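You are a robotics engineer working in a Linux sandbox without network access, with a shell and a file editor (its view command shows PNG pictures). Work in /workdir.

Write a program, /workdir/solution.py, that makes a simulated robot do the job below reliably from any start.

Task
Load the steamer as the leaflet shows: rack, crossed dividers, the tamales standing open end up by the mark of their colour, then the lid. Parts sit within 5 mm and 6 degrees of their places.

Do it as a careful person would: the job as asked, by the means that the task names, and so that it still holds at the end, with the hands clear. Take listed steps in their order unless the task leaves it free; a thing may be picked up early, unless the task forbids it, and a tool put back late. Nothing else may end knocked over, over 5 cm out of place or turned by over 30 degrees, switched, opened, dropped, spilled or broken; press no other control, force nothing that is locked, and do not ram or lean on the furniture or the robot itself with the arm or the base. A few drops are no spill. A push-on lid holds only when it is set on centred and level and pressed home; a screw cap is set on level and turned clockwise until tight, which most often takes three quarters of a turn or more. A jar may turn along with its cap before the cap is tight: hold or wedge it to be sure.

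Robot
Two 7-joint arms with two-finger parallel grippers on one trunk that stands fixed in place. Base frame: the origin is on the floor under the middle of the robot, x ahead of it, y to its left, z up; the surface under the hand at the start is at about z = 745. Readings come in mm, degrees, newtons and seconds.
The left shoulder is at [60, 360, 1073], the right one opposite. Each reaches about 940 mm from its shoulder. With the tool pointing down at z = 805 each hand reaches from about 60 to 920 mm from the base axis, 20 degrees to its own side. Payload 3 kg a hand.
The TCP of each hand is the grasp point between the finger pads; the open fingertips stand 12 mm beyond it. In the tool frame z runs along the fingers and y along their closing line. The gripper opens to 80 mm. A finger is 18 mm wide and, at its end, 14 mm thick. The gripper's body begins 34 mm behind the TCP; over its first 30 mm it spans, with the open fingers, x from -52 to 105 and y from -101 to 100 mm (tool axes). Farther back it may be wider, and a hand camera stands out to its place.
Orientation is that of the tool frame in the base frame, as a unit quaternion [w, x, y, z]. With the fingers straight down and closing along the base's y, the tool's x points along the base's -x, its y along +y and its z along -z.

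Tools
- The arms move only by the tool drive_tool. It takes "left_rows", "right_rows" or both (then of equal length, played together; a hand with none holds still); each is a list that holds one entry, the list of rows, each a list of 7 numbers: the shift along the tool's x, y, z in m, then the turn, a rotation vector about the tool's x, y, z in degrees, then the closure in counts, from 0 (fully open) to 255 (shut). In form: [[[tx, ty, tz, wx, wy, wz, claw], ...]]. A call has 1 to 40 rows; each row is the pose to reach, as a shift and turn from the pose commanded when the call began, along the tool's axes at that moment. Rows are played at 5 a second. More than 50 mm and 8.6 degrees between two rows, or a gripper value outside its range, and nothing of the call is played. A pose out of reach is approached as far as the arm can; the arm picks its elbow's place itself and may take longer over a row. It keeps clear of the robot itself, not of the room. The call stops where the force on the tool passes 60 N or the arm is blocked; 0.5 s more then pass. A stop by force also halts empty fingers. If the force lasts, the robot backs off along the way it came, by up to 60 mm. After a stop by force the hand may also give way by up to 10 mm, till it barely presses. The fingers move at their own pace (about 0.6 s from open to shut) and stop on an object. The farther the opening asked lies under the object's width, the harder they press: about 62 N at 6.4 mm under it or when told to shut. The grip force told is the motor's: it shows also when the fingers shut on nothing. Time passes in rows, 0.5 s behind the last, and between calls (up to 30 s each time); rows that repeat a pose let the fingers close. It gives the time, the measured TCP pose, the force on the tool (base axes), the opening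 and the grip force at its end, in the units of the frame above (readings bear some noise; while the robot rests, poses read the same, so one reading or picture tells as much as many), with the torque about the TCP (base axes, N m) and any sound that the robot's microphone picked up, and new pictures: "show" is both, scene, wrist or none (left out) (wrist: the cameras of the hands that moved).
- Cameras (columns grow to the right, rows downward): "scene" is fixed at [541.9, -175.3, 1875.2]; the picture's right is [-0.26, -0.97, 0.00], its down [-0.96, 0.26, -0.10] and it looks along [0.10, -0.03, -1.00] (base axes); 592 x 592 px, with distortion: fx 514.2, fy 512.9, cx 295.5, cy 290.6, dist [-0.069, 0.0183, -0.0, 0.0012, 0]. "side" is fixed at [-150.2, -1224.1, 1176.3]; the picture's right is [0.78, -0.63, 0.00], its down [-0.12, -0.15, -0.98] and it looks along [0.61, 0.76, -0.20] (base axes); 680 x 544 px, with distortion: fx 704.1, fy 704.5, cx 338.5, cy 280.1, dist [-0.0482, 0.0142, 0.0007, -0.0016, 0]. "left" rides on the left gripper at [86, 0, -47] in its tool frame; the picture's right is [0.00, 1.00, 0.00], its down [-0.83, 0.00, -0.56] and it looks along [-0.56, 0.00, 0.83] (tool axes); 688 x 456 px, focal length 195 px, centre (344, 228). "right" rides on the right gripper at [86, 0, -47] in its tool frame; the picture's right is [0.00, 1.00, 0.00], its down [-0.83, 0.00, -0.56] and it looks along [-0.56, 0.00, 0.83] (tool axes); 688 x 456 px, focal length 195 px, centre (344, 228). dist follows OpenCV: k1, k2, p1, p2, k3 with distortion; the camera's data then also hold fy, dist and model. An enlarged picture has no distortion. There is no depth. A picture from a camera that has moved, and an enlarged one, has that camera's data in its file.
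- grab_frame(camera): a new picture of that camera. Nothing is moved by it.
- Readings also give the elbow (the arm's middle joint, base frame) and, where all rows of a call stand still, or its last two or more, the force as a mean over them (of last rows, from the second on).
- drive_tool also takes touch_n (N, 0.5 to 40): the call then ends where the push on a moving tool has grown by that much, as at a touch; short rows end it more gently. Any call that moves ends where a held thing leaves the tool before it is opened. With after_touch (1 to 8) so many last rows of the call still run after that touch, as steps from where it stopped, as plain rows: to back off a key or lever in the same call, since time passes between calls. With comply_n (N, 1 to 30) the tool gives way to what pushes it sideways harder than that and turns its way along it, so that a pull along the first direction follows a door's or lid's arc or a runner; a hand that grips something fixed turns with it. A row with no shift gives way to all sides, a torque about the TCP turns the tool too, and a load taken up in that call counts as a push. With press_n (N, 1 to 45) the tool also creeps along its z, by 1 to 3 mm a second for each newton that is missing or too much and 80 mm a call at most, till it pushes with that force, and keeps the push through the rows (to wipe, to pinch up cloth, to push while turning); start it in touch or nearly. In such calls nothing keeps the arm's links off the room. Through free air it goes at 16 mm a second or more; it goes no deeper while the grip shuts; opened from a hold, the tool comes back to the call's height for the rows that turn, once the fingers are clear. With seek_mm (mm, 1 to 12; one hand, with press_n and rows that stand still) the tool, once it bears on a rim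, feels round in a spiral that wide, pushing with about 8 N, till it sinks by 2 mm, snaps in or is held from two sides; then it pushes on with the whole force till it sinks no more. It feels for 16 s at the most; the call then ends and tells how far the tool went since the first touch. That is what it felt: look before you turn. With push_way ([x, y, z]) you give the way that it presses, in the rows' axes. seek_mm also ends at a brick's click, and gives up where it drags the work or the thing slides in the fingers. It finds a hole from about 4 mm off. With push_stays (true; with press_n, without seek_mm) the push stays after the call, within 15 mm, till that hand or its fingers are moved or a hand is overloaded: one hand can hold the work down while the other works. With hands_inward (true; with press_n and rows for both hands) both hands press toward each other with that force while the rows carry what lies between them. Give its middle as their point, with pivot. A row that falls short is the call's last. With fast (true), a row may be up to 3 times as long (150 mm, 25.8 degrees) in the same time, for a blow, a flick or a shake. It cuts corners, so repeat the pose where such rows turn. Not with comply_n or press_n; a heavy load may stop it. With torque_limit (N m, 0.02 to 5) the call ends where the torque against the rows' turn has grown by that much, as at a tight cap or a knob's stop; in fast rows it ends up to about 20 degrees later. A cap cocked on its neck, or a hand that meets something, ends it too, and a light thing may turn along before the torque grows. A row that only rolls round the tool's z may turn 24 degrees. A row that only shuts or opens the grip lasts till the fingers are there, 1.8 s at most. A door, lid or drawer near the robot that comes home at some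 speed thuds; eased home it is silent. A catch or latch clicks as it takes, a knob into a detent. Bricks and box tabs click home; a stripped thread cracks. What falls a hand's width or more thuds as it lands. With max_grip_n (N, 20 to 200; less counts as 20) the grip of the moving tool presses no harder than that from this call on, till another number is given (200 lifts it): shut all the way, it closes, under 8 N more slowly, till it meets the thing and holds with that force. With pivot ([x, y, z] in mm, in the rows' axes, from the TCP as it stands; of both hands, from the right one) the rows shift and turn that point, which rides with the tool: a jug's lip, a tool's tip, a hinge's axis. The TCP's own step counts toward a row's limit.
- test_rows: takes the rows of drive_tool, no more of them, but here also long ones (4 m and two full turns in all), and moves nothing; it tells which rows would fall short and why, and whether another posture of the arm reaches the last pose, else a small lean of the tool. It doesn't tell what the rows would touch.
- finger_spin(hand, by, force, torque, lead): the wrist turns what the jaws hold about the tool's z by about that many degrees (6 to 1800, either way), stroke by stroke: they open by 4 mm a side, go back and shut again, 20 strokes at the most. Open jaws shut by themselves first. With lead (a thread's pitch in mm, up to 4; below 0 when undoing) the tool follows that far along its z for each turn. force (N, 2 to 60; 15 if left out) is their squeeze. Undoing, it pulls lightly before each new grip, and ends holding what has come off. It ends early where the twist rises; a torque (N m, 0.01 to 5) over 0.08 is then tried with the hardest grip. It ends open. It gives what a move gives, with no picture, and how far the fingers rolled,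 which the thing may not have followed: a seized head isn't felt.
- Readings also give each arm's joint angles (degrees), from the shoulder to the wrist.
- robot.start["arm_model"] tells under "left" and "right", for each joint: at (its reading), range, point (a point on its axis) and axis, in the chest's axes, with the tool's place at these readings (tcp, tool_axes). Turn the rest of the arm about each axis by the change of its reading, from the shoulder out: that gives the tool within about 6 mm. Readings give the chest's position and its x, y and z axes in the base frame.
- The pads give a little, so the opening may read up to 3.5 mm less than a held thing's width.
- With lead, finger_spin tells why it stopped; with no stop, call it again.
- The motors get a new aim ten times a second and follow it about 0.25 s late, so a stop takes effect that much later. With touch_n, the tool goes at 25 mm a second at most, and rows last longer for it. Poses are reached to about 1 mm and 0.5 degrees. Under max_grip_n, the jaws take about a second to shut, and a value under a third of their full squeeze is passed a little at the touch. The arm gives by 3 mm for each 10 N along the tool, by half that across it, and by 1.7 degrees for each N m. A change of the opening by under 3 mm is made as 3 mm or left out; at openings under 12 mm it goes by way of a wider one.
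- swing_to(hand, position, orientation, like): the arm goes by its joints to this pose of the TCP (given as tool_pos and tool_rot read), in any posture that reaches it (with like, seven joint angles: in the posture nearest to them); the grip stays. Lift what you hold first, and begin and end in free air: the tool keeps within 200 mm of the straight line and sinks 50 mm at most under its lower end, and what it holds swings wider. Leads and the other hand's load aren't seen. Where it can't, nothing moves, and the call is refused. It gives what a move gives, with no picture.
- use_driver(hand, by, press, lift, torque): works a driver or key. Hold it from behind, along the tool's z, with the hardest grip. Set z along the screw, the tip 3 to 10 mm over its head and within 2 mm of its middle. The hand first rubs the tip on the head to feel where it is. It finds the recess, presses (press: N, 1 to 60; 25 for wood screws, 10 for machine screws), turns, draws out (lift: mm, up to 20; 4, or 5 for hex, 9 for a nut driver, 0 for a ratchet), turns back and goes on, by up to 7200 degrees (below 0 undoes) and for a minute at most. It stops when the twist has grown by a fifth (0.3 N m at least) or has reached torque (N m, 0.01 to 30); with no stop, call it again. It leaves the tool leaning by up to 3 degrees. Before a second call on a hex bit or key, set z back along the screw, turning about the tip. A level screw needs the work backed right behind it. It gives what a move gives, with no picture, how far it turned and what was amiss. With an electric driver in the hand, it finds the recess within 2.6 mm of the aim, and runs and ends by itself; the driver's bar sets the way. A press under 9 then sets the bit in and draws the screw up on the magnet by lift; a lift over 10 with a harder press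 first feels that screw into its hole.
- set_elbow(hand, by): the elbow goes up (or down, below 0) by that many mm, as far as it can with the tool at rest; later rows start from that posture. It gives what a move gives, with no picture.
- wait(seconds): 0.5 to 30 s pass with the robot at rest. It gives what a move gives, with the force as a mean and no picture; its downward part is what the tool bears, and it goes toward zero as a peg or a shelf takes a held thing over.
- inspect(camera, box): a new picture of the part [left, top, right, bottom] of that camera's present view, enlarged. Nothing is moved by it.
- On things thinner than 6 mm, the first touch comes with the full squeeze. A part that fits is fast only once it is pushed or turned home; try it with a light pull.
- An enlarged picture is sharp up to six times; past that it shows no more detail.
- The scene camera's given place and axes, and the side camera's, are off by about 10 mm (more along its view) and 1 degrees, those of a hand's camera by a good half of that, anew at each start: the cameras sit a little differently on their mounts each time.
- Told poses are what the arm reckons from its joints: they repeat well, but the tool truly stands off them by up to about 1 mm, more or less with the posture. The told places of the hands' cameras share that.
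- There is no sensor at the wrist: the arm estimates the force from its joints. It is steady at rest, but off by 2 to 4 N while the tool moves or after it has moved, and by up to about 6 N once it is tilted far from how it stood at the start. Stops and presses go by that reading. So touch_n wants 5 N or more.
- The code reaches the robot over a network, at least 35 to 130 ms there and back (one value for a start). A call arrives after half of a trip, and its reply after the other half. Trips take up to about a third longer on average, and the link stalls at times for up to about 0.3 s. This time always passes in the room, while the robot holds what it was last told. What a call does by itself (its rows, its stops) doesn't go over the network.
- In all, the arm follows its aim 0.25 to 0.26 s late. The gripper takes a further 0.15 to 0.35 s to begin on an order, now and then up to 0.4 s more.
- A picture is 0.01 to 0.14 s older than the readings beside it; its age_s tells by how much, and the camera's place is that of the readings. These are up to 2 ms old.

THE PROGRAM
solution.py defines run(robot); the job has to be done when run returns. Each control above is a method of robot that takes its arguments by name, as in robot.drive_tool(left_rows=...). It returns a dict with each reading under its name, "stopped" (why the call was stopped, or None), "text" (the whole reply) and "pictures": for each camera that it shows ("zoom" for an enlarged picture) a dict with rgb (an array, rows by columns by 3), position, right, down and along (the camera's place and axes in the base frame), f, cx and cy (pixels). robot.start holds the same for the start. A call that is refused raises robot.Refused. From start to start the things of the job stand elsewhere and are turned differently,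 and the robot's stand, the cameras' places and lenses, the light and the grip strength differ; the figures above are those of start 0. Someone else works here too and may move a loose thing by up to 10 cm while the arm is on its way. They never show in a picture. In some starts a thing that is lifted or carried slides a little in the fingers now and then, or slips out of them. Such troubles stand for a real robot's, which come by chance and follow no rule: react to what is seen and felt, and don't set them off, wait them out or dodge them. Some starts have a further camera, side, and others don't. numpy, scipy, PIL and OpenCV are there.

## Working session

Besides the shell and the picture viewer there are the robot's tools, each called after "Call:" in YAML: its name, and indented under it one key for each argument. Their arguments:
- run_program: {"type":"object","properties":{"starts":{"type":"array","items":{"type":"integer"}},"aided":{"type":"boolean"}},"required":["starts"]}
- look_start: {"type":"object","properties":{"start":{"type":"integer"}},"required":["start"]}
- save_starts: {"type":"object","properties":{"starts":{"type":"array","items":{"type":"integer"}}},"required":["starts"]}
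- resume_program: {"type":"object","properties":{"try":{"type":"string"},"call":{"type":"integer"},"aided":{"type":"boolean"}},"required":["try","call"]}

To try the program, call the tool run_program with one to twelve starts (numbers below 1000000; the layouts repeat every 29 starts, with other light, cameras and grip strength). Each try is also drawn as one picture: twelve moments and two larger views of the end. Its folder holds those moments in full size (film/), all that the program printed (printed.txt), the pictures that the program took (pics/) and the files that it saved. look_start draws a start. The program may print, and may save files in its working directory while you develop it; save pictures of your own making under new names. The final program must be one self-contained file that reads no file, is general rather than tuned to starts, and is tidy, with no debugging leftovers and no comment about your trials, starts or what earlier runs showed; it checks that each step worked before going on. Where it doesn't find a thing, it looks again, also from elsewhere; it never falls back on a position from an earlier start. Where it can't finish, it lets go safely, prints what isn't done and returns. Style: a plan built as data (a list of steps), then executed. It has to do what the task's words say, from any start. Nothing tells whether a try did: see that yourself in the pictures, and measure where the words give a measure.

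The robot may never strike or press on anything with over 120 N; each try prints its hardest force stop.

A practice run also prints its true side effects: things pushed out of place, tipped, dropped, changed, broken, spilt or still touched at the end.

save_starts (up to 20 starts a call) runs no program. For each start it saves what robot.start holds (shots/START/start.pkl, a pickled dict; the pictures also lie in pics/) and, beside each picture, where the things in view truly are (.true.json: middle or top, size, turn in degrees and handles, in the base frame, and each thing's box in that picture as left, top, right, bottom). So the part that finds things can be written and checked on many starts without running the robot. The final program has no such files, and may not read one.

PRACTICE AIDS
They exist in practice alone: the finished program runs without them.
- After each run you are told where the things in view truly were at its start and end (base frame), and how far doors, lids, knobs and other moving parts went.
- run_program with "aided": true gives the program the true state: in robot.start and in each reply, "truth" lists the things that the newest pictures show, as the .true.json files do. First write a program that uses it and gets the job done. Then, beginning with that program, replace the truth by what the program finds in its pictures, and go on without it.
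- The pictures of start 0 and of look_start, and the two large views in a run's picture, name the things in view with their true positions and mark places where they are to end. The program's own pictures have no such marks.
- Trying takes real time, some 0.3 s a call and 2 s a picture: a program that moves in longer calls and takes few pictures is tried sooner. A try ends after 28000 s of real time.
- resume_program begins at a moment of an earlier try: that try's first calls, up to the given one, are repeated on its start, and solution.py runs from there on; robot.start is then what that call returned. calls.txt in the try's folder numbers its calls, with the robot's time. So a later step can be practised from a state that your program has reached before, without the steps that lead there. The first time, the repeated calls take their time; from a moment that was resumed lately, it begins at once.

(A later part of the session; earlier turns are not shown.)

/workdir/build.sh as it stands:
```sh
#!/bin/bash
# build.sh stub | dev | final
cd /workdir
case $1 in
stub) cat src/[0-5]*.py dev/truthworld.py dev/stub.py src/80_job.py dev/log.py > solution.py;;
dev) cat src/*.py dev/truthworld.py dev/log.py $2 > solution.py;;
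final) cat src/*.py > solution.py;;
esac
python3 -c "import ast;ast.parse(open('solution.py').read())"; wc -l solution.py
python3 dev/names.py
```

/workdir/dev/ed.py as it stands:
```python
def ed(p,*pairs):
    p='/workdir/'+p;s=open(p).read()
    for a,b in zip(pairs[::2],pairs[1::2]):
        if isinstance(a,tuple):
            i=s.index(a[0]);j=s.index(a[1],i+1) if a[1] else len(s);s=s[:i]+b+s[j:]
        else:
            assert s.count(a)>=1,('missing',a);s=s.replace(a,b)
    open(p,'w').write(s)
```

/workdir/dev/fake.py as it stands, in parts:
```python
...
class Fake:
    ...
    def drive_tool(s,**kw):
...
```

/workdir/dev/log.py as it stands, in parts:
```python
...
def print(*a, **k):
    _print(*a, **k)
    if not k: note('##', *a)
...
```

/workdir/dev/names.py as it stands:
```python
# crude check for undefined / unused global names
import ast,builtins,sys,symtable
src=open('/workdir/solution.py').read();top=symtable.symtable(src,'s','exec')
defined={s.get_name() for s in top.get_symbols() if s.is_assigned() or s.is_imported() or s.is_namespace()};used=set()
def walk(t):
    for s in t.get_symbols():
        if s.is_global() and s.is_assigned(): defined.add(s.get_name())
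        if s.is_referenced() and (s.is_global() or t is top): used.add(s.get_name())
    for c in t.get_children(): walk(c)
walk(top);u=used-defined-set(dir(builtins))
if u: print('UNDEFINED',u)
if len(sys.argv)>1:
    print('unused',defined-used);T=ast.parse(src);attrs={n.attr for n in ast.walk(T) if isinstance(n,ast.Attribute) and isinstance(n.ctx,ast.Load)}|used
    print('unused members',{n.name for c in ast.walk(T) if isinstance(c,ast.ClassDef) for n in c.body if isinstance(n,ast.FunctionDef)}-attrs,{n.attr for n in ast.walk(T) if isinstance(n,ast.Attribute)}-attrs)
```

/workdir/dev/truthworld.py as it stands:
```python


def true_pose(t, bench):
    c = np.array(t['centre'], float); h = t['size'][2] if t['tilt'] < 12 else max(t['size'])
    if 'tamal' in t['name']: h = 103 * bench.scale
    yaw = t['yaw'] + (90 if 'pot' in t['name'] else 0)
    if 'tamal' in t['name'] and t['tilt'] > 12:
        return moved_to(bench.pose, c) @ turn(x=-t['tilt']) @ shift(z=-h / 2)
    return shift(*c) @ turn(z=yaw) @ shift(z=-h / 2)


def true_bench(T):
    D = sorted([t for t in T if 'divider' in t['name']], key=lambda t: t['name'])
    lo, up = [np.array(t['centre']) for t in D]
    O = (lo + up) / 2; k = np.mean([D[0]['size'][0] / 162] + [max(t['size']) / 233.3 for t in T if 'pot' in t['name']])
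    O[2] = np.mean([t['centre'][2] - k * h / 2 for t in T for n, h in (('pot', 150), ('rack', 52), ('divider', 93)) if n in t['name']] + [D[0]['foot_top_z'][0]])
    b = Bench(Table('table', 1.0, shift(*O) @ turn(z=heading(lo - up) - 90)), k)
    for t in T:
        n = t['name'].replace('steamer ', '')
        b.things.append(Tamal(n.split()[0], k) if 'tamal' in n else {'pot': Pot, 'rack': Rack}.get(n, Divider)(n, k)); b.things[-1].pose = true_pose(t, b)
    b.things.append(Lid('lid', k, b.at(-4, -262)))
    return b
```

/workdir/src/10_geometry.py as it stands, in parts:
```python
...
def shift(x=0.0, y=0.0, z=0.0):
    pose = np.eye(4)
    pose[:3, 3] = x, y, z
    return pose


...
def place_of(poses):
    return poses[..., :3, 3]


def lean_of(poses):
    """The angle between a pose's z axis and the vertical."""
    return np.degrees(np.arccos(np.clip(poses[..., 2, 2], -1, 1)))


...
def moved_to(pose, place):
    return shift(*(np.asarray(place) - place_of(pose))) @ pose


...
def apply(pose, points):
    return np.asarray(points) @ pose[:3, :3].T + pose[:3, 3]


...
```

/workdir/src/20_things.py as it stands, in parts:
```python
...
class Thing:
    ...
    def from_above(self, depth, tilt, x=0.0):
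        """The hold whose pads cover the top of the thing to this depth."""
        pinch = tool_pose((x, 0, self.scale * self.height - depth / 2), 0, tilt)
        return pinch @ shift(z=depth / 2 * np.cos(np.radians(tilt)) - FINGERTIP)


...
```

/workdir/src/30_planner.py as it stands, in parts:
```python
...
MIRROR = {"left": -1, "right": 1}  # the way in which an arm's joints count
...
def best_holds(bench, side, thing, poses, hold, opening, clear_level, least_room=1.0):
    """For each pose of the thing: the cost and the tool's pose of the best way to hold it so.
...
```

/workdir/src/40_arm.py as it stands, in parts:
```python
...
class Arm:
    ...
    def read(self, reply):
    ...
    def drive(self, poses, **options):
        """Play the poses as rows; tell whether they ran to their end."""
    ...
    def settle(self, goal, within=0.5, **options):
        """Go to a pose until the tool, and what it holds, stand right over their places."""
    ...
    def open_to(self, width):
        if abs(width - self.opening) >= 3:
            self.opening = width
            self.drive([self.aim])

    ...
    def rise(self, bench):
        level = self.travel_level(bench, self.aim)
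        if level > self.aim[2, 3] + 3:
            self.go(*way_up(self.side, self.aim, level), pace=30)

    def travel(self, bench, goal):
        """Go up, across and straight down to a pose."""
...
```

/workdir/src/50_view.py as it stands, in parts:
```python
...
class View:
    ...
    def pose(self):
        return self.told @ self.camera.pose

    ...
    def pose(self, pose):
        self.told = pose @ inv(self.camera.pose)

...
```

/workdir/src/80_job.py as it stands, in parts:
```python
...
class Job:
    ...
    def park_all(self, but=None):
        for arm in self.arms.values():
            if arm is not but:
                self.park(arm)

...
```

Call:
run_program:
  starts: [61]
  aided: true

```text
start 61: the program ran to its end; ended at 172 s after 65 calls; force stops 0; side effects: ts tamal green0 broken; ts tamal green1 broken; ts tamal red0 broken; ts tamal pink0 broken; ts tamal yellow0 broken; ts tamal yellow1 broken; picture: runs/040_start61/film.png
truly, at the start (base frame, mm): steamer pot middle [720.0, -81.0, 840.0], turned -94.0 degrees; steamer rack middle [826.0, 174.0, 790.0], turned -91.0 degrees; lower divider middle [819.0, 48.0, 811.0], turned -1.0 degrees; upper divider middle [815.0, -225.0, 811.0], turned -1.0 degrees; green tamal middle [612.0, -408.0, 816.0], turned -91.0 degrees; green tamal middle [614.0, -270.0, 816.0], turned -91.0 degrees; green tamal middle [688.0, 163.0, 816.0], turned -91.0 degrees; red tamal middle [681.0, -340.0, 816.0], turned -91.0 degrees; red tamal middle [687.0, 94.0, 816.0], turned -91.0 degrees; red tamal middle [622.0, 233.0, 816.0], turned -91.0 degrees; pink tamal middle [682.0, -271.0, 816.0], turned -91.0 degrees; pink tamal middle [724.0, 310.0, 806.0], turned 142.0 degrees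; pink tamal middle [621.0, 164.0, 816.0], turned -91.0 degrees; yellow tamal middle [706.0, -441.0, 816.0], turned -84.0 degrees; yellow tamal middle [613.0, -339.0, 816.0], turned -91.0 degrees; yellow tamal middle [620.0, 95.0, 816.0], turned -91.0 degrees
truly, at the end (base frame, mm): steamer pot middle [720.0, -81.0, 840.0], turned -94.0 degrees; steamer rack middle [826.0, 174.0, 790.0], turned -91.0 degrees; lower divider middle [819.0, 48.0, 811.0], turned -1.0 degrees; upper divider middle [815.0, -225.0, 811.0], turned -1.0 degrees; green tamal middle [610.0, -409.0, 816.0], turned 110.0 degrees; green tamal middle [614.0, -270.0, 816.0], turned -85.0 degrees; green tamal middle [688.0, 163.0, 816.0], turned -91.0 degrees; red tamal middle [680.0, -340.0, 816.0], turned -30.0 degrees; red tamal middle [687.0, 94.0, 816.0], turned -91.0 degrees; red tamal middle [622.0, 233.0, 816.0], turned -91.0 degrees; pink tamal middle [683.0, -271.0, 816.0], turned 109.0 degrees; pink tamal middle [724.0, 310.0, 806.0], turned 142.0 degrees; pink tamal middle [621.0, 164.0, 816.0], turned -91.0 degrees; yellow tamal middle [703.0, -438.0, 816.0], turned 76.0 degrees; yellow tamal middle [613.0, -338.0, 816.0], turned -139.0 degrees; yellow tamal middle [620.0, 95.0, 816.0], turned -91.0 degrees
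-200 4 -1 9.8s 19.4/16.7S [ 3.2 -0.7 -5. ] [ -0.2   0.2 160. ] ['fingers rolled: -200.0', 'strokes: 2', 'stopped: it has come off its thread and is still held'] 11.2/38.6 18.4/0.0 18.4/0.1 
-6 4 -1 5.5s 32.0/0.1 [-0.1 -0.  -0.8] [ 0.2  0.3 -6.2] ['fingers rolled: -6.0', 'strokes: 1'] 32.0/0.0 
-60 6 -0.1 7.0s 32.3/0.0 [ 0.4 -0.1  0.1] [  0.1  -0.1 -59.9] ['fingers rolled: -60.0', 'strokes: 1'] 32.3/0.1 
-200 2 -0.1 12.4s 32.6/0.1 [-0.2  0.2  0.1] [ -0.3   0.2 160. ] ['fingers rolled: -200.0', 'strokes: 2'] 32.6/0.1 
200 4 -1 20.4s 32.6/0.0 [ 0.4 -1.5 -0.9] [-0.1  0.4 19.8] ['fingers rolled: 200.0', 'strokes: 2'] 32.6/0.1 
-400 8 -1 11.1s 18.0/16.6S [ 0.3 -0.2 -5.8] [-0.1  0.2 50.2] ['fingers rolled: -310.0', 'strokes: 2', 'stopped: it has come off its thread and is still held'] 11.2/36.9 17.3/0.0 17.3/0.0
```

```bash
cd /workdir && for r in runs/03[2-4]*; do echo "== $r"; head -c 1800 $r/printed.txt; done; for r in runs/035*; do echo "== $r"; grep -E '^[12]\.[0-9] ' $r/log.txt | cut -c1-150; done
```

```text
== runs/032_start61
CRASH NameError("name 'true_bench' is not defined") [('run', 1580), ('_run', 1587)]
== runs/033_start61
['stopped', 'text', 'every row is in reach', 'truth', 'pictures']
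CRASH KeyError('time_s') [('run', 1602), ('_run', 1625), ('rd', 1614)]
== runs/034_start61
60 20 23.6 1.4:40.5/0 33.3 32.7 28.1 28.1 23.5 20.9 19.9 18.9 18.4 18.3 | 3.7:23.5/0 4.5:23.5/0 17.8 6.2:23.5/0
42 20 23.6 1.4:26.2/3 22.4 21.6 20.8 20.8 20.8 20.8 20.8 20.7 20.8 20.8 | 3.7:24.5/8 4.5:24.5/9 20.8 6.2:24.1/8
60 200 23.6 1.4:24.8/7 18.9 18.9 18.9 19.0 18.9 19.0 19.0 18.9 18.9 19.0 | 3.7:24.8/7 4.5:24.8/7 18.9 6.2:24.8/7
42 20 23.6 1.4:26.2/15 21.6 20.8 20.7 20.5 20.6 20.6 20.6 20.5 20.5 20.5 | 3.7:24.5/9 4.5:24.5/9 20.4 6.2:24.5/9
60 20 23.6 1.4:39.8/0 32.9 32.4 27.8 27.2 23.0 22.6 20.7 19.8 18.9 18.9 | 3.6:18.4/20 4.4:23.5/0 18.0 6.1:23.5/0
42 200 23.6 1.4:24.8/8 20.8 20.7 20.8 20.8 20.8 20.8 20.8 20.8 20.8 20.7 | 3.6:24.8/7 4.4:24.8/7 20.7 6.1:24.8/7
== runs/034_start90
60 20 23.6 1.4:44.9/0 45.0 43.5 42.0 39.2 37.6 36.2 34.7 33.0 31.5 30.0 | 3.6:24.5/13 4.4:24.5/13 24.5 6.1:24.5/13
42 20 23.6 1.4:27.2/0 27.3 27.4 26.5 25.8 25.4 25.2 25.2 25.2 25.2 25.2 | 3.5:24.4/12 4.3:24.4/12 25.0 6.0:24.4/12
60 200 23.6 1.5:18.1/24S 17.6 18.1 23.5 23.5 23.5 23.5 23.5 23.5 23.5 23.5 | 3.6:23.7/0 4.3:23.7/0 23.9 6.0:23.7/0
42 20 23.6 1.4:29.7/0 30.0 27.1 27.0 25.9 25.6 24.9 24.9 24.9 24.9 24.9 | 3.4:24.5/12 4.2:24.5/12 24.7 5.9:24.5/12
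60 20 23.6 1.4:45.5/0 87.1 87.1 82.2 82.2 77.4 77.4 72.4 72.4 67.3 67.3 | 3.4:24.8/11 4.2:24.8/11 53.0 5.9:24.8/11
42 200 23.6 1.4:17.6/23S 17.7 24.1 24.1 24.0 24.0 24.0 24.0 24.0 24.0 24.0 | 3.4:23.8/0 4.2:23.8/0 23.7 5.9:23.8/0
== runs/035_start36
1.5 26.1 26.6/3.9 25.5/6.9S
1.9 25.7 26.3/4.5 26.3/5.6 26.3/4.6 19.2/17.8S
2.3 25.3 25.9/7.3 25.9/5.5 26.3/5.4 26.3/5.4 26.3/5.7 26.3/5.5 26.3/5.3 26.3/5.1 26.3/4.9 26.3/5.0 26.3/5.2 26.3/5.9 26.3/5.5 26.3/5.4 26.3/5.3 26.3/5
2.7 24.9 18.9/20.7S
1.9 25.7 26.6/4.6 26.3/4.9 26.3/5.3 26.3/6.2 26.3/5.2 26.3/5.3 26.3/5.6 26.3/5.8 26.3/5.9 26.3/5.4 26.3/5.3 26.3/5.4 26.3/4.6 26.3/5.5 26.3/4.9 26.3/5
2.3 25.3 26.3/5.3 26.3/5.5 26.3/5.1 26.3/5.5 26.3/5.1 26.3/5.1 26.3/5.4 26.3/5.3 26.3/5.3 26.3/5.7 26.3/5.5 26.3/5.2 26.3/5.6 26.3/5.8 25.9/7.4 25.9/6
1.5 26.1 26.6/2.1 25.5/7.0S
1.9 25.7 26.3/3.8 26.3/4.8 25.9/6.5S
2.3 25.3 25.9/7.1 25.5/7.8 25.9/7.1 25.9/6.5 26.3/5.9 26.3/5.2 26.3/5.9 26.3/5.6 26.3/5.5 26.3/5.2 25.9/5.3 25.9/4.8 25.9/5.6 25.9/5.0 25.9/5.3 25.9/5
2.7 24.9 25.5/8.5 25.5/6.1 25.9/6.2 25.9/5.3 25.9/5.6 25.9/5.0 25.9/5.8 25.9/5.2 25.9/5.3 25.9/5.1 25.9/5.6 25.9/5.6 25.9/5.0 25.9/5.4 25.9/5.8 25.9/5
1.9 25.7 25.9/6.6S
2.3 25.3 25.9/7.5 25.5/6.8 25.5/8.6 25.5/7.6 25.5/8.2 25.5/7.7 25.5/7.9 25.5/8.9 25.5/8.3 25.5/8.2 25.5/8.0 25.9/7.9 25.9/8.3 25.5/8.4S
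== runs/035_start61
1.5 25.1 25.5/3.8 19.4/17.2S
1.9 24.7 25.5/3.3 25.2/4.2 25.2/3.7 25.2/4.7 25.2/4.4 25.2/4.6 25.2/4.4 25.2/4.6 25.2/4.1 25.2/4.5 25.2/4.5 25.2/5.0 25.2/4.5 25.2/5.4 25.2/4.9 25.2/4
2.3 24.3 24.8/8.3 25.2/5.4 18.7/17.5S
2.7 23.9 24.8/6.7 24.8/8.2 25.2/6.3 24.8/7.9 24.1/3.5S
1.9 24.7 25.2/4.7 25.5/4.8 25.5/4.1 25.5/4.4 25.5/4.4 25.5/4.6 25.5/4.6 25.5/5.0 25.5/4.6 25.5/4.9 25.5/4.7 25.2/6.9 25.2/7.0 25.2/7.4 25.2/7.7 25.2/7
2.3 24.3 25.2/5.6 18.4/17.3S
1.5 25.1 25.2/5.5S
1.9 24.7 24.8/6.1 18.7/18.0S
2.3 24.3 24.8/7.1 24.8/6.9 25.2/5.6 25.2/4.9 18.4/17.0S
1.9 24.7 24.8/6.9 24.8/6.6 18.7/17.0S
2.3 24.3 24.1/8.3S
== runs/035_start90
1.5 25.1 25.5/5.9 25.2/9.8S
1.9 24.7 25.3/6.2 25.3/6.6 25.3/6.4 25.3/6.6 25.3/6.4 25.3/6.4 25.3/6.6 25.3/6.4 25.3/6.1 25.3/6.3 25.3/6.3 25.3/6.8 25.3/6.2 25.3/5.7 25.3/6.0 25.3/6
2.3 24.3 24.9/10.4 25.2/8.1 24.4/3.4S
2.7 23.9 24.9/8.8 24.5/11.8 24.9/8.5 24.6/11.8 18.3/25.0S
1.9 24.7 25.3/7.0 25.3/7.2 25.3/6.4 25.3/6.2 25.3/6.4 25.3/6.3 25.3/6.7 25.3/6.5 25.5/6.6 25.5/6.7 25.5/6.4 25.3/6.7 25.3/6.3 25.3/5.6 25.3/5.9 25.3/6
2.3 24.3 18.2/21.3S
1.5 25.1 25.1/7.9S
1.9 24.7 25.1/10.2 24.6/8.9S
2.3 24.3 24.6/10.2 24.6/10.6 24.6/9.7 24.6/9.6 24.6/10.8 24.6/9.6 18.1/21.2S
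1.9 24.7 18.3/20.7S
2.3 24.3 17.8/19.1S
```

```bash
cd /workdir && cat > dev/x5.py <<'EOF'

def _run(robot):
    job = Job(robot); R = robot.robot
    seen = {(t['name'], tuple(t['centre'])): t for t in robot.start['truth']}
    job.bench = job.eyes.bench = b = true_bench(list(seen.values())); rng = np.random.default_rng(1); T = [0]
    def row(ws, zs=[0] * 40, **k):
        r = R.drive_tool(**{side + '_rows': [[[0,0,z/1000,0,0,0,255*(1-w/80)] for w, z in zip(ws, zs)]]}, **k); arm.read(r); arm.opening = ws[-1]; T.append(r['time_s'])
        if r['stopped']: arm.aim = moved_to(arm.aim, place_of(arm.pose))
        return r[side + '_gripper_width'], r[side + '_finger_force'], 'S' if r['stopped'] else ''
    for side in job.arms:
        arm = job.arms[side]; job.park_all(but=arm); arm.robot = R; arm.rise(b); print('full', row([0] * 3)[1])
        if side == 'right':
            for z in (0, .5, 1, 2, 3, 6):
                for ws in ([24, 22.6], [24, 24], [24, 41]): row([41] * 2); print(z, '%.1f %.1fs' % (row(ws, [z, 0])[0], T[-1] - T[-2]), end=' | ')
            print()
        for n, t in enumerate([t for t in b.things if 'tamal' in t.name and apply(inv(b.pose), place_of(t.pose))[1] * MIRROR[side] < 0 and lean_of(t.pose) < 5]):
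            cc, p = best_holds(b, side, t, t.pose[None], t.from_above(10, 10), 42, 0)
            if cc[0] == np.inf: continue
            g = (2.6, 3.6)[n % 2]; w = 26 * b.scale - g; O = []; m = (3, 3, 1.5)[n % 3]
            arm.open_to(41); arm.travel(b, p[0]); arm.settle(p[0])
            for i in range(10):
                o = row([w] + [w - 1.4] * 3, [m, 0, 0, 0]); O.append(o)
                arm.opening = 41; arm.drive([arm.aim, p[0] @ shift(y=rng.normal(0, .4))])
                if o[1] < .5 or o[0] < w - 2.5: break
            print(g, m, '%.1f' % w, *['%.1f/%.0f%s' % o for o in O])
        arm.rise(b)
EOF
./build.sh dev dev/x5.py
```

```text
1630 solution.py
```

Call:
run_program:
  starts: [61]
  aided: true

```text
start 61: the program ran to its end; ended at 183 s after 124 calls; force stops 0; side effects: ts tamal green0 broken; ts tamal green1 broken; ts tamal green2 broken; ts tamal red0 broken; ts tamal red1 broken; ts tamal red2 broken; picture: runs/041_start61/film.png
truly, at the start (base frame, mm): steamer pot middle [720.0, -81.0, 840.0], turned -94.0 degrees; steamer rack middle [826.0, 174.0, 790.0], turned -91.0 degrees; lower divider middle [819.0, 48.0, 811.0], turned -1.0 degrees; upper divider middle [815.0, -225.0, 811.0], turned -1.0 degrees; green tamal middle [612.0, -408.0, 816.0], turned -91.0 degrees; green tamal middle [614.0, -270.0, 816.0], turned -91.0 degrees; green tamal middle [688.0, 163.0, 816.0], turned -91.0 degrees; red tamal middle [681.0, -340.0, 816.0], turned -91.0 degrees; red tamal middle [687.0, 94.0, 816.0], turned -91.0 degrees; red tamal middle [622.0, 233.0, 816.0], turned -91.0 degrees; pink tamal middle [682.0, -271.0, 816.0], turned -91.0 degrees; pink tamal middle [724.0, 310.0, 806.0], turned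 142.0 degrees; pink tamal middle [621.0, 164.0, 816.0], turned -91.0 degrees; yellow tamal middle [706.0, -441.0, 816.0], turned -84.0 degrees; yellow tamal middle [613.0, -339.0, 816.0], turned -91.0 degrees; yellow tamal middle [620.0, 95.0, 816.0], turned -91.0 degrees
truly, at the end (base frame, mm): steamer pot middle [720.0, -81.0, 840.0], turned -94.0 degrees; steamer rack middle [826.0, 174.0, 790.0], turned -91.0 degrees; lower divider middle [819.0, 48.0, 811.0], turned -1.0 degrees; upper divider middle [815.0, -225.0, 811.0], turned -1.0 degrees; green tamal middle [613.0, -408.0, 816.0], turned -91.0 degrees; green tamal middle [616.0, -270.0, 816.0], turned -90.0 degrees; green tamal middle [688.0, 163.0, 816.0], turned -91.0 degrees; red tamal middle [680.0, -340.0, 816.0], turned -91.0 degrees; red tamal middle [688.0, 93.0, 816.0], turned -91.0 degrees; red tamal middle [624.0, 233.0, 816.0], turned -91.0 degrees; pink tamal middle [682.0, -271.0, 816.0], turned -90.0 degrees; pink tamal middle [724.0, 310.0, 806.0], turned 142.0 degrees; pink tamal middle [622.0, 164.0, 816.0], turned -91.0 degrees; yellow tamal middle [707.0, -442.0, 816.0], turned -84.0 degrees; yellow tamal middle [614.0, -339.0, 816.0], turned -91.0 degrees; yellow tamal middle [622.0, 95.0, 816.0], turned -91.0 degrees
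full 35.1
0 23.8 1.2s | 0 23.8 1.6s | 0 40.8 1.8s | 0.5 23.8 1.4s | 0.5 23.8 1.4s | 0.5 40.8 1.8s | 1 22.8 1.5s | 1 23.8 1.5s | 1 40.8 1.5s | 2 22.8 1.4s | 2 23.8 1.5s | 2 40.5 1.5s | 3 22.4 1.0s | 3 23.5 1.0s | 3 41.1 1.6s | 6 22.1 1.5s | 6 24.1 1.0s | 6 40.5 1.5s | 
2.6 3 24.0 22.4/0S
3.6 3 23.0 16.7/22S
2.6 1.5 24.0 17.3/21S
3.6 3 23.0 17.0/24S
2.6 3 24.0 19.0/28S
3.6 1.5 23.0 16.7/20S
full 36.3
2.6 3 24.0 22.1/12S 17.0/19S
3.6 3 23.0 16.7/21S
2.6 1.5 24.0 21.8/11S 17.0/19S
2.6 3 24.0 17.3/19S
3.6 1.5 23.0 20.7/12S 15.6/18S
```

```bash
cd /workdir && python3 - <<'EOF'
import sys; sys.path.insert(0,'dev')
from ed import ed
ed('dev/x5.py', ("            for z in (0, .5", "            print()"), "            for d in (1.4, 1.5, 1.6, 1.7, 1.8, 1.9, 2, 2.4): row([41] * 2); w = row([30] * 2)[0]; print(d, '%.1f' % (row([w - d] * 2)[0] - w), end=' | ')\n",
 ("            g = (2.6", "        arm.rise(b)\n"), """            O = []; print(n, end=': ')
            arm.open_to(41); arm.travel(b, p[0]); arm.settle(p[0])
            for i in range(6):
                o = row([26 * b.scale + (1, 2, 3)[(n + i) % 3]]); print('%.1f' % o[0], end=' ')
                while o[1] < 2.5 and o[0] > 23.5: o = row([o[0] - 1.8]); print('%.1f/%.0f%s' % o, end=' ')
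                print('|', end=' ')
                arm.opening = 41; arm.drive([arm.aim, p[0] @ shift(y=rng.normal(0, .4))])
                if o[1] < 2.5 or o[0] < 21: break
            print()
""")
EOF
./build.sh dev dev/x5.py; tail -22 solution.py
```

```text
1631 solution.py
    def row(ws, zs=[0] * 40, **k):
        r = R.drive_tool(**{side + '_rows': [[[0,0,z/1000,0,0,0,255*(1-w/80)] for w, z in zip(ws, zs)]]}, **k); arm.read(r); arm.opening = ws[-1]; T.append(r['time_s'])
        if r['stopped']: arm.aim = moved_to(arm.aim, place_of(arm.pose))
        return r[side + '_gripper_width'], r[side + '_finger_force'], 'S' if r['stopped'] else ''
    for side in job.arms:
        arm = job.arms[side]; job.park_all(but=arm); arm.robot = R; arm.rise(b); print('full', row([0] * 3)[1])
        if side == 'right':
            for d in (1.4, 1.5, 1.6, 1.7, 1.8, 1.9, 2, 2.4): row([41] * 2); w = row([30] * 2)[0]; print(d, '%.1f' % (row([w - d] * 2)[0] - w), end=' | ')
            print()
        for n, t in enumerate([t for t in b.things if 'tamal' in t.name and apply(inv(b.pose), place_of(t.pose))[1] * MIRROR[side] < 0 and lean_of(t.pose) < 5]):
            cc, p = best_holds(b, side, t, t.pose[None], t.from_above(10, 10), 42, 0)
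            if cc[0] == np.inf: continue
            O = []; print(n, end=': ')
            arm.open_to(41); arm.travel(b, p[0]); arm.settle(p[0])
            for i in range(6):
                o = row([26 * b.scale + (1, 2, 3)[(n + i) % 3]]); print('%.1f' % o[0], end=' ')
                while o[1] < 2.5 and o[0] > 23.5: o = row([o[0] - 1.8]); print('%.1f/%.0f%s' % o, end=' ')
                print('|', end=' ')
                arm.opening = 41; arm.drive([arm.aim, p[0] @ shift(y=rng.normal(0, .4))])
                if o[1] < 2.5 or o[0] < 21: break
            print()
        arm.rise(b)
```

Call:
run_program:
  starts: [61]
  aided: true

```text
start 61: the program did not end by itself; ended at 31940 s after 40402 calls; force stops 0; side effects: none; picture: runs/042_start61/film.png
truly, at the start (base frame, mm): steamer pot middle [720.0, -81.0, 840.0], turned -94.0 degrees; steamer rack middle [826.0, 174.0, 790.0], turned -91.0 degrees; lower divider middle [819.0, 48.0, 811.0], turned -1.0 degrees; upper divider middle [815.0, -225.0, 811.0], turned -1.0 degrees; green tamal middle [612.0, -408.0, 816.0], turned -91.0 degrees; green tamal middle [614.0, -270.0, 816.0], turned -91.0 degrees; green tamal middle [688.0, 163.0, 816.0], turned -91.0 degrees; red tamal middle [681.0, -340.0, 816.0], turned -91.0 degrees; red tamal middle [687.0, 94.0, 816.0], turned -91.0 degrees; red tamal middle [622.0, 233.0, 816.0], turned -91.0 degrees; pink tamal middle [682.0, -271.0, 816.0], turned -91.0 degrees; pink tamal middle [724.0, 310.0, 806.0], turned 142.0 degrees; pink tamal middle [621.0, 164.0, 816.0], turned -91.0 degrees; yellow tamal middle [706.0, -441.0, 816.0], turned -84.0 degrees; yellow tamal middle [613.0, -339.0, 816.0], turned -91.0 degrees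; yellow tamal middle [620.0, 95.0, 816.0], turned -91.0 degrees
truly, at the end (base frame, mm): steamer pot middle [720.0, -81.0, 840.0], turned -94.0 degrees; steamer rack middle [826.0, 174.0, 790.0], turned -91.0 degrees; lower divider middle [819.0, 48.0, 811.0], turned -1.0 degrees; upper divider middle [815.0, -225.0, 811.0], turned -1.0 degrees; green tamal middle [612.0, -408.0, 816.0], turned -91.0 degrees; green tamal middle [614.0, -270.0, 816.0], turned -91.0 degrees; green tamal middle [688.0, 163.0, 816.0], turned -91.0 degrees; red tamal middle [681.0, -340.0, 816.0], turned -91.0 degrees; red tamal middle [687.0, 94.0, 816.0], turned -91.0 degrees; red tamal middle [622.0, 233.0, 816.0], turned -91.0 degrees; pink tamal middle [682.0, -271.0, 816.0], turned -91.0 degrees; pink tamal middle [724.0, 310.0, 806.0], turned 142.0 degrees; pink tamal middle [621.0, 164.0, 816.0], turned -91.0 degrees; yellow tamal middle [706.0, -441.0, 816.0], turned -84.0 degrees; yellow tamal middle [613.0, -339.0, 816.0], turned -91.0 degrees; yellow tamal middle [620.0, 95.0, 816.0], turned -91.0 degrees
 28.6/0 28.6/0 28.6/0 28.6/0 28.6/0 28.6/0 28.6/0 28.6/0 28.6/0 28.6/0 28.6/0 28.6/0 28.6/0 28.6/0 28.6/0 28.6/0 28.6/0 28.6/0 28.6/0 28.6/0 28.6/0 28.6/0 28.6/0 28.6/0 28.6/0 28.6/0 28.6/0 28.6/0 28.6/0 28.6/0 28.6/0 28.6/0 28.6/0 28.6/0 28.6/0 28.6/0 28.6/0 28.6/0 28.6/0 28.6/0 28.6/0 28.6/0 28.6/0 28.6/0 28.6/0 28.6/0 28.6/0 28.6/0 28.6/0 28.6/0 28.6/0 28.6/0 28.6/0 28.6/0 28.6/0 28.6/0 28.6/0 28.6/0 28.6/0 28.6/0 28.6/0 28.6/0 28.6/0 28.6/0 28.6/0 28.6/0 28.6/0 28.6/0 28.6/0 28.6/0 28.6/0 28.6/0 28.6/0 28.6/0 28.6/0 28.6/0 28.6/0 28.6/0 28.6/0 28.6/0 28.6/0 28.6/0 28.6/0 28.6/0 28.6/0 28.6/0 28.6/0 28.6/0 28.6/0 28.6/0 28.6/0 28.6/0 28.6/0 28.6/0 28.6/0 28.6/0 28.6/0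 28.6/0 28.6/0 28.6/0 28.6/0 28.6/0 28.6/0 28.6/0 28.6/0 28.6/0 28.6/0 28.6/0 28.6/0 28.6/0 28.6/0 28.6/0 28.6/0 28.6/0 28.6/0 28.6/0 28.6/0 28.6/0 28.6/0 28.6/0 28.6/0 28.6/0 28.6/0 28.6/0 28.6/0 28.6/0 28.6/0 28.6/0 28.6/0 28.6/0 28.6/0 28.6/0 28.6/0 28.6/0 28.6/0 28.6/0 28.6/0 28.6/0 28.6/0 28.6/0 28.6/0 28.6/0 28.6/0 28.6/0 28.6/0 28.6/0 28.6/0 28.6/0 28.6/0 28.6/0 28.6/0 28.6/0 28.6/0 28.6/0 28.6/0 28.6/0 28.6/0 28.6/0 28.6/0 28.6/0 28.6/0 28.6/0 28.6/0 28.6/0 28.6/0 28.6/0 28.6/0 28.6/0 28.6/0 28.6/0 28.6/0 28.6/0 28.6/0 28.6/0 28.6/0 28.6/0 28.6/0 28.6/0 28.6/0 28.6/0 28.6/0 28.6/0 28.6/0 28.6/0 28.6/0 28.6/0 28.6/0 28.6/0 28.6/0 28.6/0 28.6/0 28.6/0 28.6/0 28.6/0 28.6/0 28.6/0 28.6/0 28.6/0 28.6/0 28.6/0 28.6/0 28.6/0 28.6/0 28.6/0 28.6/0 28.6/0 28.6/0 28.6/0 28.6/0 28.6/0 28.6/0 28.6/0 28.6/0 28.6/0 28.6/0 28.6/0 28.6/0 28.6/0 28.6/0 28.6/0 28.6/0 28.6/0 28.6/0 28.6/0 28.6/0 28.6/0 28.6/0 28.6/0 28.6/0 28.6/0 28.6/0 28.6/0 28.6/0 28.6/0 28.6/0 28.6/0 28.6/0 28.6/0 28.6/0 28.6/0 28.6/0 28.6/0 28.6/0 28.6/0 28.6/0 28.6/0 28.6/0 28.6/0 28.6/0 28.6/0 28.6/0 28.6/0 28.6/0 28.6/0 28.6/0 28.6/0 28.6/0 28.6/0 28.6/0 28.6/0 28.6/0 28.6/0 28.6/0 28.6/0 28.6/0 28.6/0 28.6/0 28.6/0 28.6/0 28.6/0 28.6/0 28.6/0 28.6/0 28.6/0 28.6/0 28.6/0 28.6/0 28.6/0 28.6/0 28.6/0 28.6/0 28.6/0 28.6/0 28.6/0 28.6/0 28.6/0 28.6/0 28.6/0 28.6/0 28.6/0 28.6/0 28.6/0 28.6/0 28.6/0 28.6/0 28.6/0 28.6/0 28.6/0 28.6/0 28.6/0 28.6/0 28.6/0 28.6/0 28.6/0 28.6/0 28.6/0 28.6/0 28.6/0 28.6/0 28.6/0 28.6/0 28.6/0 28.6/0 28.6/0 28.6/0 28.6/0 28.6/0 28.6/0 28.6/0 28.6/0 28.6/0 28.6/0 28.6/0 28.6/0 28.6/0 28.6/0 28.6/0 28.6/0 28.6/0 28.6/0 28.6/0 28.6/0 28.6/0 28.6/0 28.6/0 28.6/0 28.6/0 28.6/0 28.6/0 28.6/0 28.6/0 28.6/0 28.6/0 28.6/0 28.6/0 28.6/0 28.6/0 28.6/0 28.6/0 28.6/0 28.6/0 28.6/0 28.6/0 28.6/0 28.6/0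 28.6/0 28.6/0
```

```bash
cd /workdir; head -c 400 runs/042_start61/printed.txt; echo; head -5 runs/042_start61/calls.txt | cut -c1-200; sed -n 8,45p runs/042_start61/calls.txt | cut -c1-160; du -sh runs
```

```text
full 35.1
1.4 0.0 | 1.5 0.0 | 1.6 0.0 | 1.7 -2.7 | 1.8 -2.7 | 1.9 -2.7 | 2 -2.7 | 2.4 -2.7 | 
0: 27.5 25.5/4 | 28.6 28.6/0 28.6/0 28.6/0 28.6/0 28.6/0 28.6/0 28.6/0 28.6/0 28.6/0 28.6/0 28.6/0 28.6/0 28.6/0 28.6/0 28.6/0 28.6/0 28.6/0 28.6/0 28.6/0 28.6/0 28.6/0 28.6/0 28.6/0 28.6/0 28.6/0 28.6/0 28.6/0 28.6/0 28.6/0 28.6/0 28.6/0 28.6/0 28.6/0 28.6/0 28.6/0 28.6/0 28.6/0 28.6/0 28.6/0 28.6/0 28.6
1 1.7 s drive_tool
2 4.3 s drive_tool
3 6.1 s drive_tool
4 7.1 s set_elbow
5 9.1 s drive_tool
8 12.6 s drive_tool
9 14.0 s drive_tool
10 15.6 s drive_tool
11 16.6 s drive_tool
12 17.8 s drive_tool
13 19.2 s drive_tool
14 20.2 s drive_tool
15 21.6 s drive_tool
16 22.9 s drive_tool
17 23.9 s drive_tool
18 25.3 s drive_tool
19 26.7 s drive_tool
20 27.7 s drive_tool
21 29.1 s drive_tool
22 30.3 s drive_tool
23 31.8 s drive_tool
24 33.0 s drive_tool
25 34.3 s drive_tool
26 35.8 s drive_tool
27 37.2 s drive_tool
28 38.6 s drive_tool
29 39.6 s drive_tool
30 40.8 s drive_tool
31 44.8 s drive_tool
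32 46.6 s drive_tool
33 47.4 s drive_tool
34 48.6 s drive_tool
35 49.9 s drive_tool
36 51.5 s drive_tool
37 52.7 s drive_tool
38 53.5 s drive_tool
39 54.2 s drive_tool
40 55.0 s drive_tool
41 55.8 s drive_tool
42 56.6 s drive_tool
43 57.4 s drive_tool
44 58.2 s drive_tool
45 59.0 s drive_tool
2.6G	runs
```

```bash
cd /workdir && rm -rf runs/042_start61 && python3 - <<'EOF'
import sys; sys.path.insert(0,'dev')
from ed import ed
ed('dev/x5.py', ("        if side == 'right':", "        for n, t in"), "",
 "while o[1] < 2.5 and o[0] > 23.5: o = row([o[0] - 1.8]); print('%.1f/%.0f%s' % o, end=' ')", "for _ in range(3):\n                    if o[1] < 2.5 and o[0] > 23.5: o = row([o[0] - 2.1]); print('%.1f/%.0f%s' % o, end=' ')")
EOF
./build.sh dev dev/x5.py; grep -n "while" solution.py
```

```text
1629 solution.py
1216:        while len(poses) and len(guesses) < count:
1552:            while f: st.append(f.f_code.co_name); f = f.f_back
```

Call:
run_program:
  starts: [61]
  aided: true

```text
start 61: the program ran to its end; ended at 237 s after 173 calls; force stops 0; side effects: ts tamal green0 broken; ts tamal green1 broken; ts tamal green2 broken; ts tamal red0 broken; ts tamal red1 broken; ts tamal red2 broken; picture: runs/043_start61/film.png
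truly, at the start (base frame, mm): steamer pot middle [720.0, -81.0, 840.0], turned -94.0 degrees; steamer rack middle [826.0, 174.0, 790.0], turned -91.0 degrees; lower divider middle [819.0, 48.0, 811.0], turned -1.0 degrees; upper divider middle [815.0, -225.0, 811.0], turned -1.0 degrees; green tamal middle [612.0, -408.0, 816.0], turned -91.0 degrees; green tamal middle [614.0, -270.0, 816.0], turned -91.0 degrees; green tamal middle [688.0, 163.0, 816.0], turned -91.0 degrees; red tamal middle [681.0, -340.0, 816.0], turned -91.0 degrees; red tamal middle [687.0, 94.0, 816.0], turned -91.0 degrees; red tamal middle [622.0, 233.0, 816.0], turned -91.0 degrees; pink tamal middle [682.0, -271.0, 816.0], turned -91.0 degrees; pink tamal middle [724.0, 310.0, 806.0], turned 142.0 degrees; pink tamal middle [621.0, 164.0, 816.0], turned -91.0 degrees; yellow tamal middle [706.0, -441.0, 816.0], turned -84.0 degrees; yellow tamal middle [613.0, -339.0, 816.0], turned -91.0 degrees; yellow tamal middle [620.0, 95.0, 816.0], turned -91.0 degrees
truly, at the end (base frame, mm): steamer pot middle [720.0, -81.0, 840.0], turned -94.0 degrees; steamer rack middle [826.0, 174.0, 790.0], turned -91.0 degrees; lower divider middle [819.0, 48.0, 811.0], turned -1.0 degrees; upper divider middle [815.0, -225.0, 811.0], turned -1.0 degrees; green tamal middle [614.0, -408.0, 816.0], turned -91.0 degrees; green tamal middle [616.0, -270.0, 816.0], turned -91.0 degrees; green tamal middle [688.0, 163.0, 816.0], turned -91.0 degrees; red tamal middle [679.0, -341.0, 816.0], turned -91.0 degrees; red tamal middle [687.0, 94.0, 816.0], turned -91.0 degrees; red tamal middle [623.0, 233.0, 816.0], turned -91.0 degrees; pink tamal middle [682.0, -271.0, 816.0], turned -91.0 degrees;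 pink tamal middle [724.0, 310.0, 806.0], turned 142.0 degrees; pink tamal middle [621.0, 164.0, 816.0], turned -91.0 degrees; yellow tamal middle [706.0, -441.0, 816.0], turned -84.0 degrees; yellow tamal middle [613.0, -339.0, 816.0], turned -91.0 degrees; yellow tamal middle [620.0, 95.0, 816.0], turned -91.0 degrees
full 35.3
0: 27.5 25.5/4S | 28.6 26.2/2 24.8/8 | 29.9 26.9/1 24.8/8S | 27.5 25.5/4S | 28.6 26.2/2 | 29.2 26.5/2 23.5/3S | 
1: 29.2 26.2/1 18.4/19S | 
2: 29.2 26.5/2 18.7/18S | 
3: 27.5 25.5/3S | 28.6 25.8/2 18.4/20S | 
4: 28.6 26.2/2 24.5/7 | 29.6 26.9/1 25.2/6 | 27.2 24.8/8S | 28.9 26.5/2 25.2/8 | 29.9 27.2/1 25.5/5 | 27.5 25.5/5S | 
5: 29.2 26.5/1 18.4/17S | 
full 29.6
0: 28.2 25.8/3 | 28.6 26.2/2 | 29.2 26.5/2 18.4/16S | 
1: 28.2 25.8/3 | 29.9 26.9/1 22.8/35S | 28.2 25.2/0 22.1/0 | 
2: 30.3 27.2/1 25.2/5 | 27.5 25.5/5S | 28.6 26.2/3 | 30.3 27.2/1 24.1/39S | 28.2 25.2/0 22.1/0 | 
4: 29.2 26.5/2 24.8/7 | 29.9 26.9/0 18.7/16S | 
5: 29.2 26.5/2 18.0/16S |
```

```bash
cd /workdir && python3 - <<'EOF'
import sys; sys.path.insert(0,'dev')
from ed import ed
ed('dev/x5.py', ("            O = []; print(n", "        arm.rise(b)\n"), """            P = ('P1', 'P5', 'P3')[n % 3]; print(P, end=': '); c = 26 * b.scale + .3
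            arm.open_to(41); arm.travel(b, p[0]); arm.settle(p[0])
            for i in range(10):
                if P == 'P1':
                    W = row([c + 2])[0]; A = W - 4.7; o = row([W + 1.4, A, A - .8, A - .8, A - .8], [1.5, 3, 1.5, 0, 0]); a = A - .8
                if P == 'P5':
                    W = row([c + 2.3])[0]; W = row([W - 2.05])[0]; a = W - 3.25; o = row([a] * 2)
                if P == 'P3':
                    W = row([c + .7])[0]; a = W - 2.05; o = row([a] * 2)
                print('%.1f>%.1f/%.0f%s' % (W, *o), end=' ')
                arm.opening = 41; arm.drive([arm.aim, p[0] @ shift(y=rng.normal(0, .4))])
                if o[1] < .7 or o[0] < 21: break
            print()
""")
EOF
./build.sh dev dev/x5.py
```

```text
1632 solution.py
```

Call:
run_program:
  starts: [61,36]
  aided: true

```text
start 61: the program ran to its end; ended at 297 s after 217 calls; force stops 0; side effects: ts tamal green0 broken; ts tamal green1 broken; ts tamal green2 broken; ts tamal red1 broken; ts tamal pink0 broken; ts tamal pink2 broken; picture: runs/044_start61/film.png
truly, at the start (base frame, mm): steamer pot middle [720.0, -81.0, 840.0], turned -94.0 degrees; steamer rack middle [826.0, 174.0, 790.0], turned -91.0 degrees; lower divider middle [819.0, 48.0, 811.0], turned -1.0 degrees; upper divider middle [815.0, -225.0, 811.0], turned -1.0 degrees; green tamal middle [612.0, -408.0, 816.0], turned -91.0 degrees; green tamal middle [614.0, -270.0, 816.0], turned -91.0 degrees; green tamal middle [688.0, 163.0, 816.0], turned -91.0 degrees; red tamal middle [681.0, -340.0, 816.0], turned -91.0 degrees; red tamal middle [687.0, 94.0, 816.0], turned -91.0 degrees; red tamal middle [622.0, 233.0, 816.0], turned -91.0 degrees; pink tamal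 middle [682.0, -271.0, 816.0], turned -91.0 degrees; pink tamal middle [724.0, 310.0, 806.0], turned 142.0 degrees; pink tamal middle [621.0, 164.0, 816.0], turned -91.0 degrees; yellow tamal middle [706.0, -441.0, 816.0], turned -84.0 degrees; yellow tamal middle [613.0, -339.0, 816.0], turned -91.0 degrees; yellow tamal middle [620.0, 95.0, 816.0], turned -91.0 degrees
truly, at the end (base frame, mm): steamer pot middle [720.0, -81.0, 840.0], turned -94.0 degrees; steamer rack middle [826.0, 174.0, 790.0], turned -91.0 degrees; lower divider middle [819.0, 48.0, 811.0], turned -1.0 degrees; upper divider middle [815.0, -225.0, 811.0], turned -1.0 degrees; green tamal middle [614.0, -409.0, 816.0], turned -91.0 degrees; green tamal middle [616.0, -270.0, 816.0], turned -91.0 degrees; green tamal middle [689.0, 163.0, 816.0], turned -91.0 degrees; red tamal middle [679.0, -340.0, 816.0], turned -90.0 degrees; red tamal middle [687.0, 94.0, 816.0], turned -91.0 degrees; red tamal middle [622.0, 233.0, 816.0], turned -91.0 degrees; pink tamal middle [682.0, -271.0, 816.0], turned -90.0 degrees; pink tamal middle [724.0, 310.0, 806.0], turned 142.0 degrees; pink tamal middle [620.0, 164.0, 816.0], turned -91.0 degrees; yellow tamal middle [706.0, -441.0, 816.0], turned -84.0 degrees; yellow tamal middle [614.0, -339.0, 816.0], turned -91.0 degrees; yellow tamal middle [620.0, 95.0, 816.0], turned -91.0 degrees
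full 35.2
P1: 28.6>22.4/12S 28.6>23.5/6 29.2>24.1/0 
P5: 26.2>17.3/20S 
P3: 27.9>25.8/4S 27.9>25.5/3 27.5>25.5/4S 27.5>25.5/5S 27.5>25.5/4S 27.5>25.5/5S 27.5>25.5/5S 27.5>25.5/4S 27.5>25.5/5 27.5>25.8/5 
P1: 28.6>20.7/32S 
P5: 26.5>20.7/32S 
P3: 27.9>25.5/4 27.5>25.5/5S 27.5>25.5/5S 27.5>25.5/4S 27.5>25.5/5S 27.5>25.5/5S 27.5>25.5/5S 27.5>25.5/5S 27.5>25.5/4S 27.5>25.5/4 
full 35.7
P1: 28.9>17.3/18S 
P5: 26.9>18.0/19S 
P3: 27.9>25.8/4S 27.5>25.5/4S 27.5>25.5/5S 27.5>25.5/4S 27.5>25.5/5S 27.5>25.5/4S 27.5>25.5/5S 27.5>25.5/4S 27.5>25.5/4S 27.5>25.5/5S 
P5: 26.9>23.5/9S 26.5>17.3/18S 
P3: 27.2>25.2/5 27.2>25.2/4 27.2>25.2/5 27.5>25.5/5S 27.5>25.5/5S 27.5>25.5/5S 27.5>25.5/4S 27.5>25.5/5S 27.5>25.5/4S 27.5>25.5/4S

start 36: the program ran to its end; ended at 328 s after 228 calls; force stops 0; side effects: ts tamal green0 broken; ts tamal green1 broken; ts tamal green2 broken; ts tamal red1 broken; ts tamal pink0 broken; ts tamal pink1 broken; picture: runs/044_start36/film.png
truly, at the start (base frame, mm): steamer pot middle [773.0, -39.0, 828.0], turned -90.0 degrees; steamer rack middle [852.0, 235.0, 776.0], turned -90.0 degrees; lower divider middle [847.0, 104.0, 798.0], turned 0.0 degrees; upper divider middle [849.0, -182.0, 798.0], turned 0.0 degrees; green tamal middle [672.0, -401.0, 803.0], turned 136.0 degrees; green tamal middle [642.0, -229.0, 803.0], turned -90.0 degrees; green tamal middle [709.0, 222.0, 803.0], turned -90.0 degrees; red tamal middle [712.0, -301.0, 803.0], turned -90.0 degrees; red tamal middle [710.0, 150.0, 803.0], turned -90.0 degrees; red tamal middle [639.0, 293.0, 803.0], turned -90.0 degrees; pink tamal middle [712.0, -229.0, 803.0], turned -90.0 degrees; pink tamal middle [707.0, 334.0, 803.0], turned -178.0 degrees;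 pink tamal middle [639.0, 221.0, 803.0], turned -90.0 degrees; yellow tamal middle [766.0, -425.0, 803.0], turned -106.0 degrees; yellow tamal middle [642.0, -301.0, 803.0], turned -90.0 degrees; yellow tamal middle [640.0, 150.0, 803.0], turned -90.0 degrees
truly, at the end (base frame, mm): steamer pot middle [773.0, -39.0, 828.0], turned -90.0 degrees; steamer rack middle [852.0, 235.0, 776.0], turned -90.0 degrees; lower divider middle [847.0, 104.0, 798.0], turned 0.0 degrees; upper divider middle [849.0, -182.0, 798.0], turned 0.0 degrees; green tamal middle [670.0, -401.0, 803.0], turned 135.0 degrees; green tamal middle [644.0, -229.0, 803.0], turned -90.0 degrees; green tamal middle [709.0, 222.0, 803.0], turned -90.0 degrees; red tamal middle [712.0, -301.0, 803.0], turned -90.0 degrees; red tamal middle [709.0, 150.0, 803.0], turned -90.0 degrees; red tamal middle [639.0, 293.0, 803.0], turned -90.0 degrees; pink tamal middle [713.0, -229.0, 803.0], turned -90.0 degrees; pink tamal middle [709.0, 335.0, 803.0], turned -177.0 degrees; pink tamal middle [642.0, 221.0, 803.0], turned -90.0 degrees; yellow tamal middle [766.0, -425.0, 803.0], turned -106.0 degrees; yellow tamal middle [642.0, -301.0, 803.0], turned -90.0 degrees; yellow tamal middle [640.0, 150.0, 803.0], turned -90.0 degrees
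full 41.2
P1: 29.6>18.1/20S 
P5: 27.0>17.8/21S 
P3: 28.5>26.3/5S 28.5>26.3/5 28.5>26.3/5S 28.5>26.3/5S 28.5>26.3/6S 28.5>26.3/5S 28.5>26.3/5S 28.5>26.3/4S 28.5>26.3/5S 28.5>26.3/5S 
P1: 30.3>24.8/3S 30.0>24.4/7S 30.3>20.7/7S 
P5: 27.4>17.4/17S 
P3: 28.1>26.3/6 28.5>26.3/6S 28.5>26.3/5S 28.1>26.3/5S 28.1>26.3/5 28.1>26.3/5 28.1>26.3/6 28.5>26.3/6S 28.5>26.3/5S 28.5>26.3/5S 
full 41.4
P1: 30.3>18.9/18S 
P5: 27.8>24.4/9S 27.8>25.5/4 27.4>24.8/8 26.6>19.2/30S 
P3: 28.5>26.3/4 28.1>26.3/4S 28.1>26.3/5S 29.2>26.6/3 28.9>28.9/0 
P1: 29.6>18.1/20S 
P5: 27.4>24.1/8S 27.0>24.1/8 27.0>24.1/8 27.0>24.1/8 27.4>24.4/7S 27.4>24.4/0S 
P3: 28.5>26.3/4S 28.1>26.3/4S 28.1>26.3/5S 29.2>26.6/3 28.9>26.3/4 28.5>26.3/5S 28.1>26.3/5S 28.1>26.3/5S 28.1>26.3/6S 28.1>26.3/4S
```

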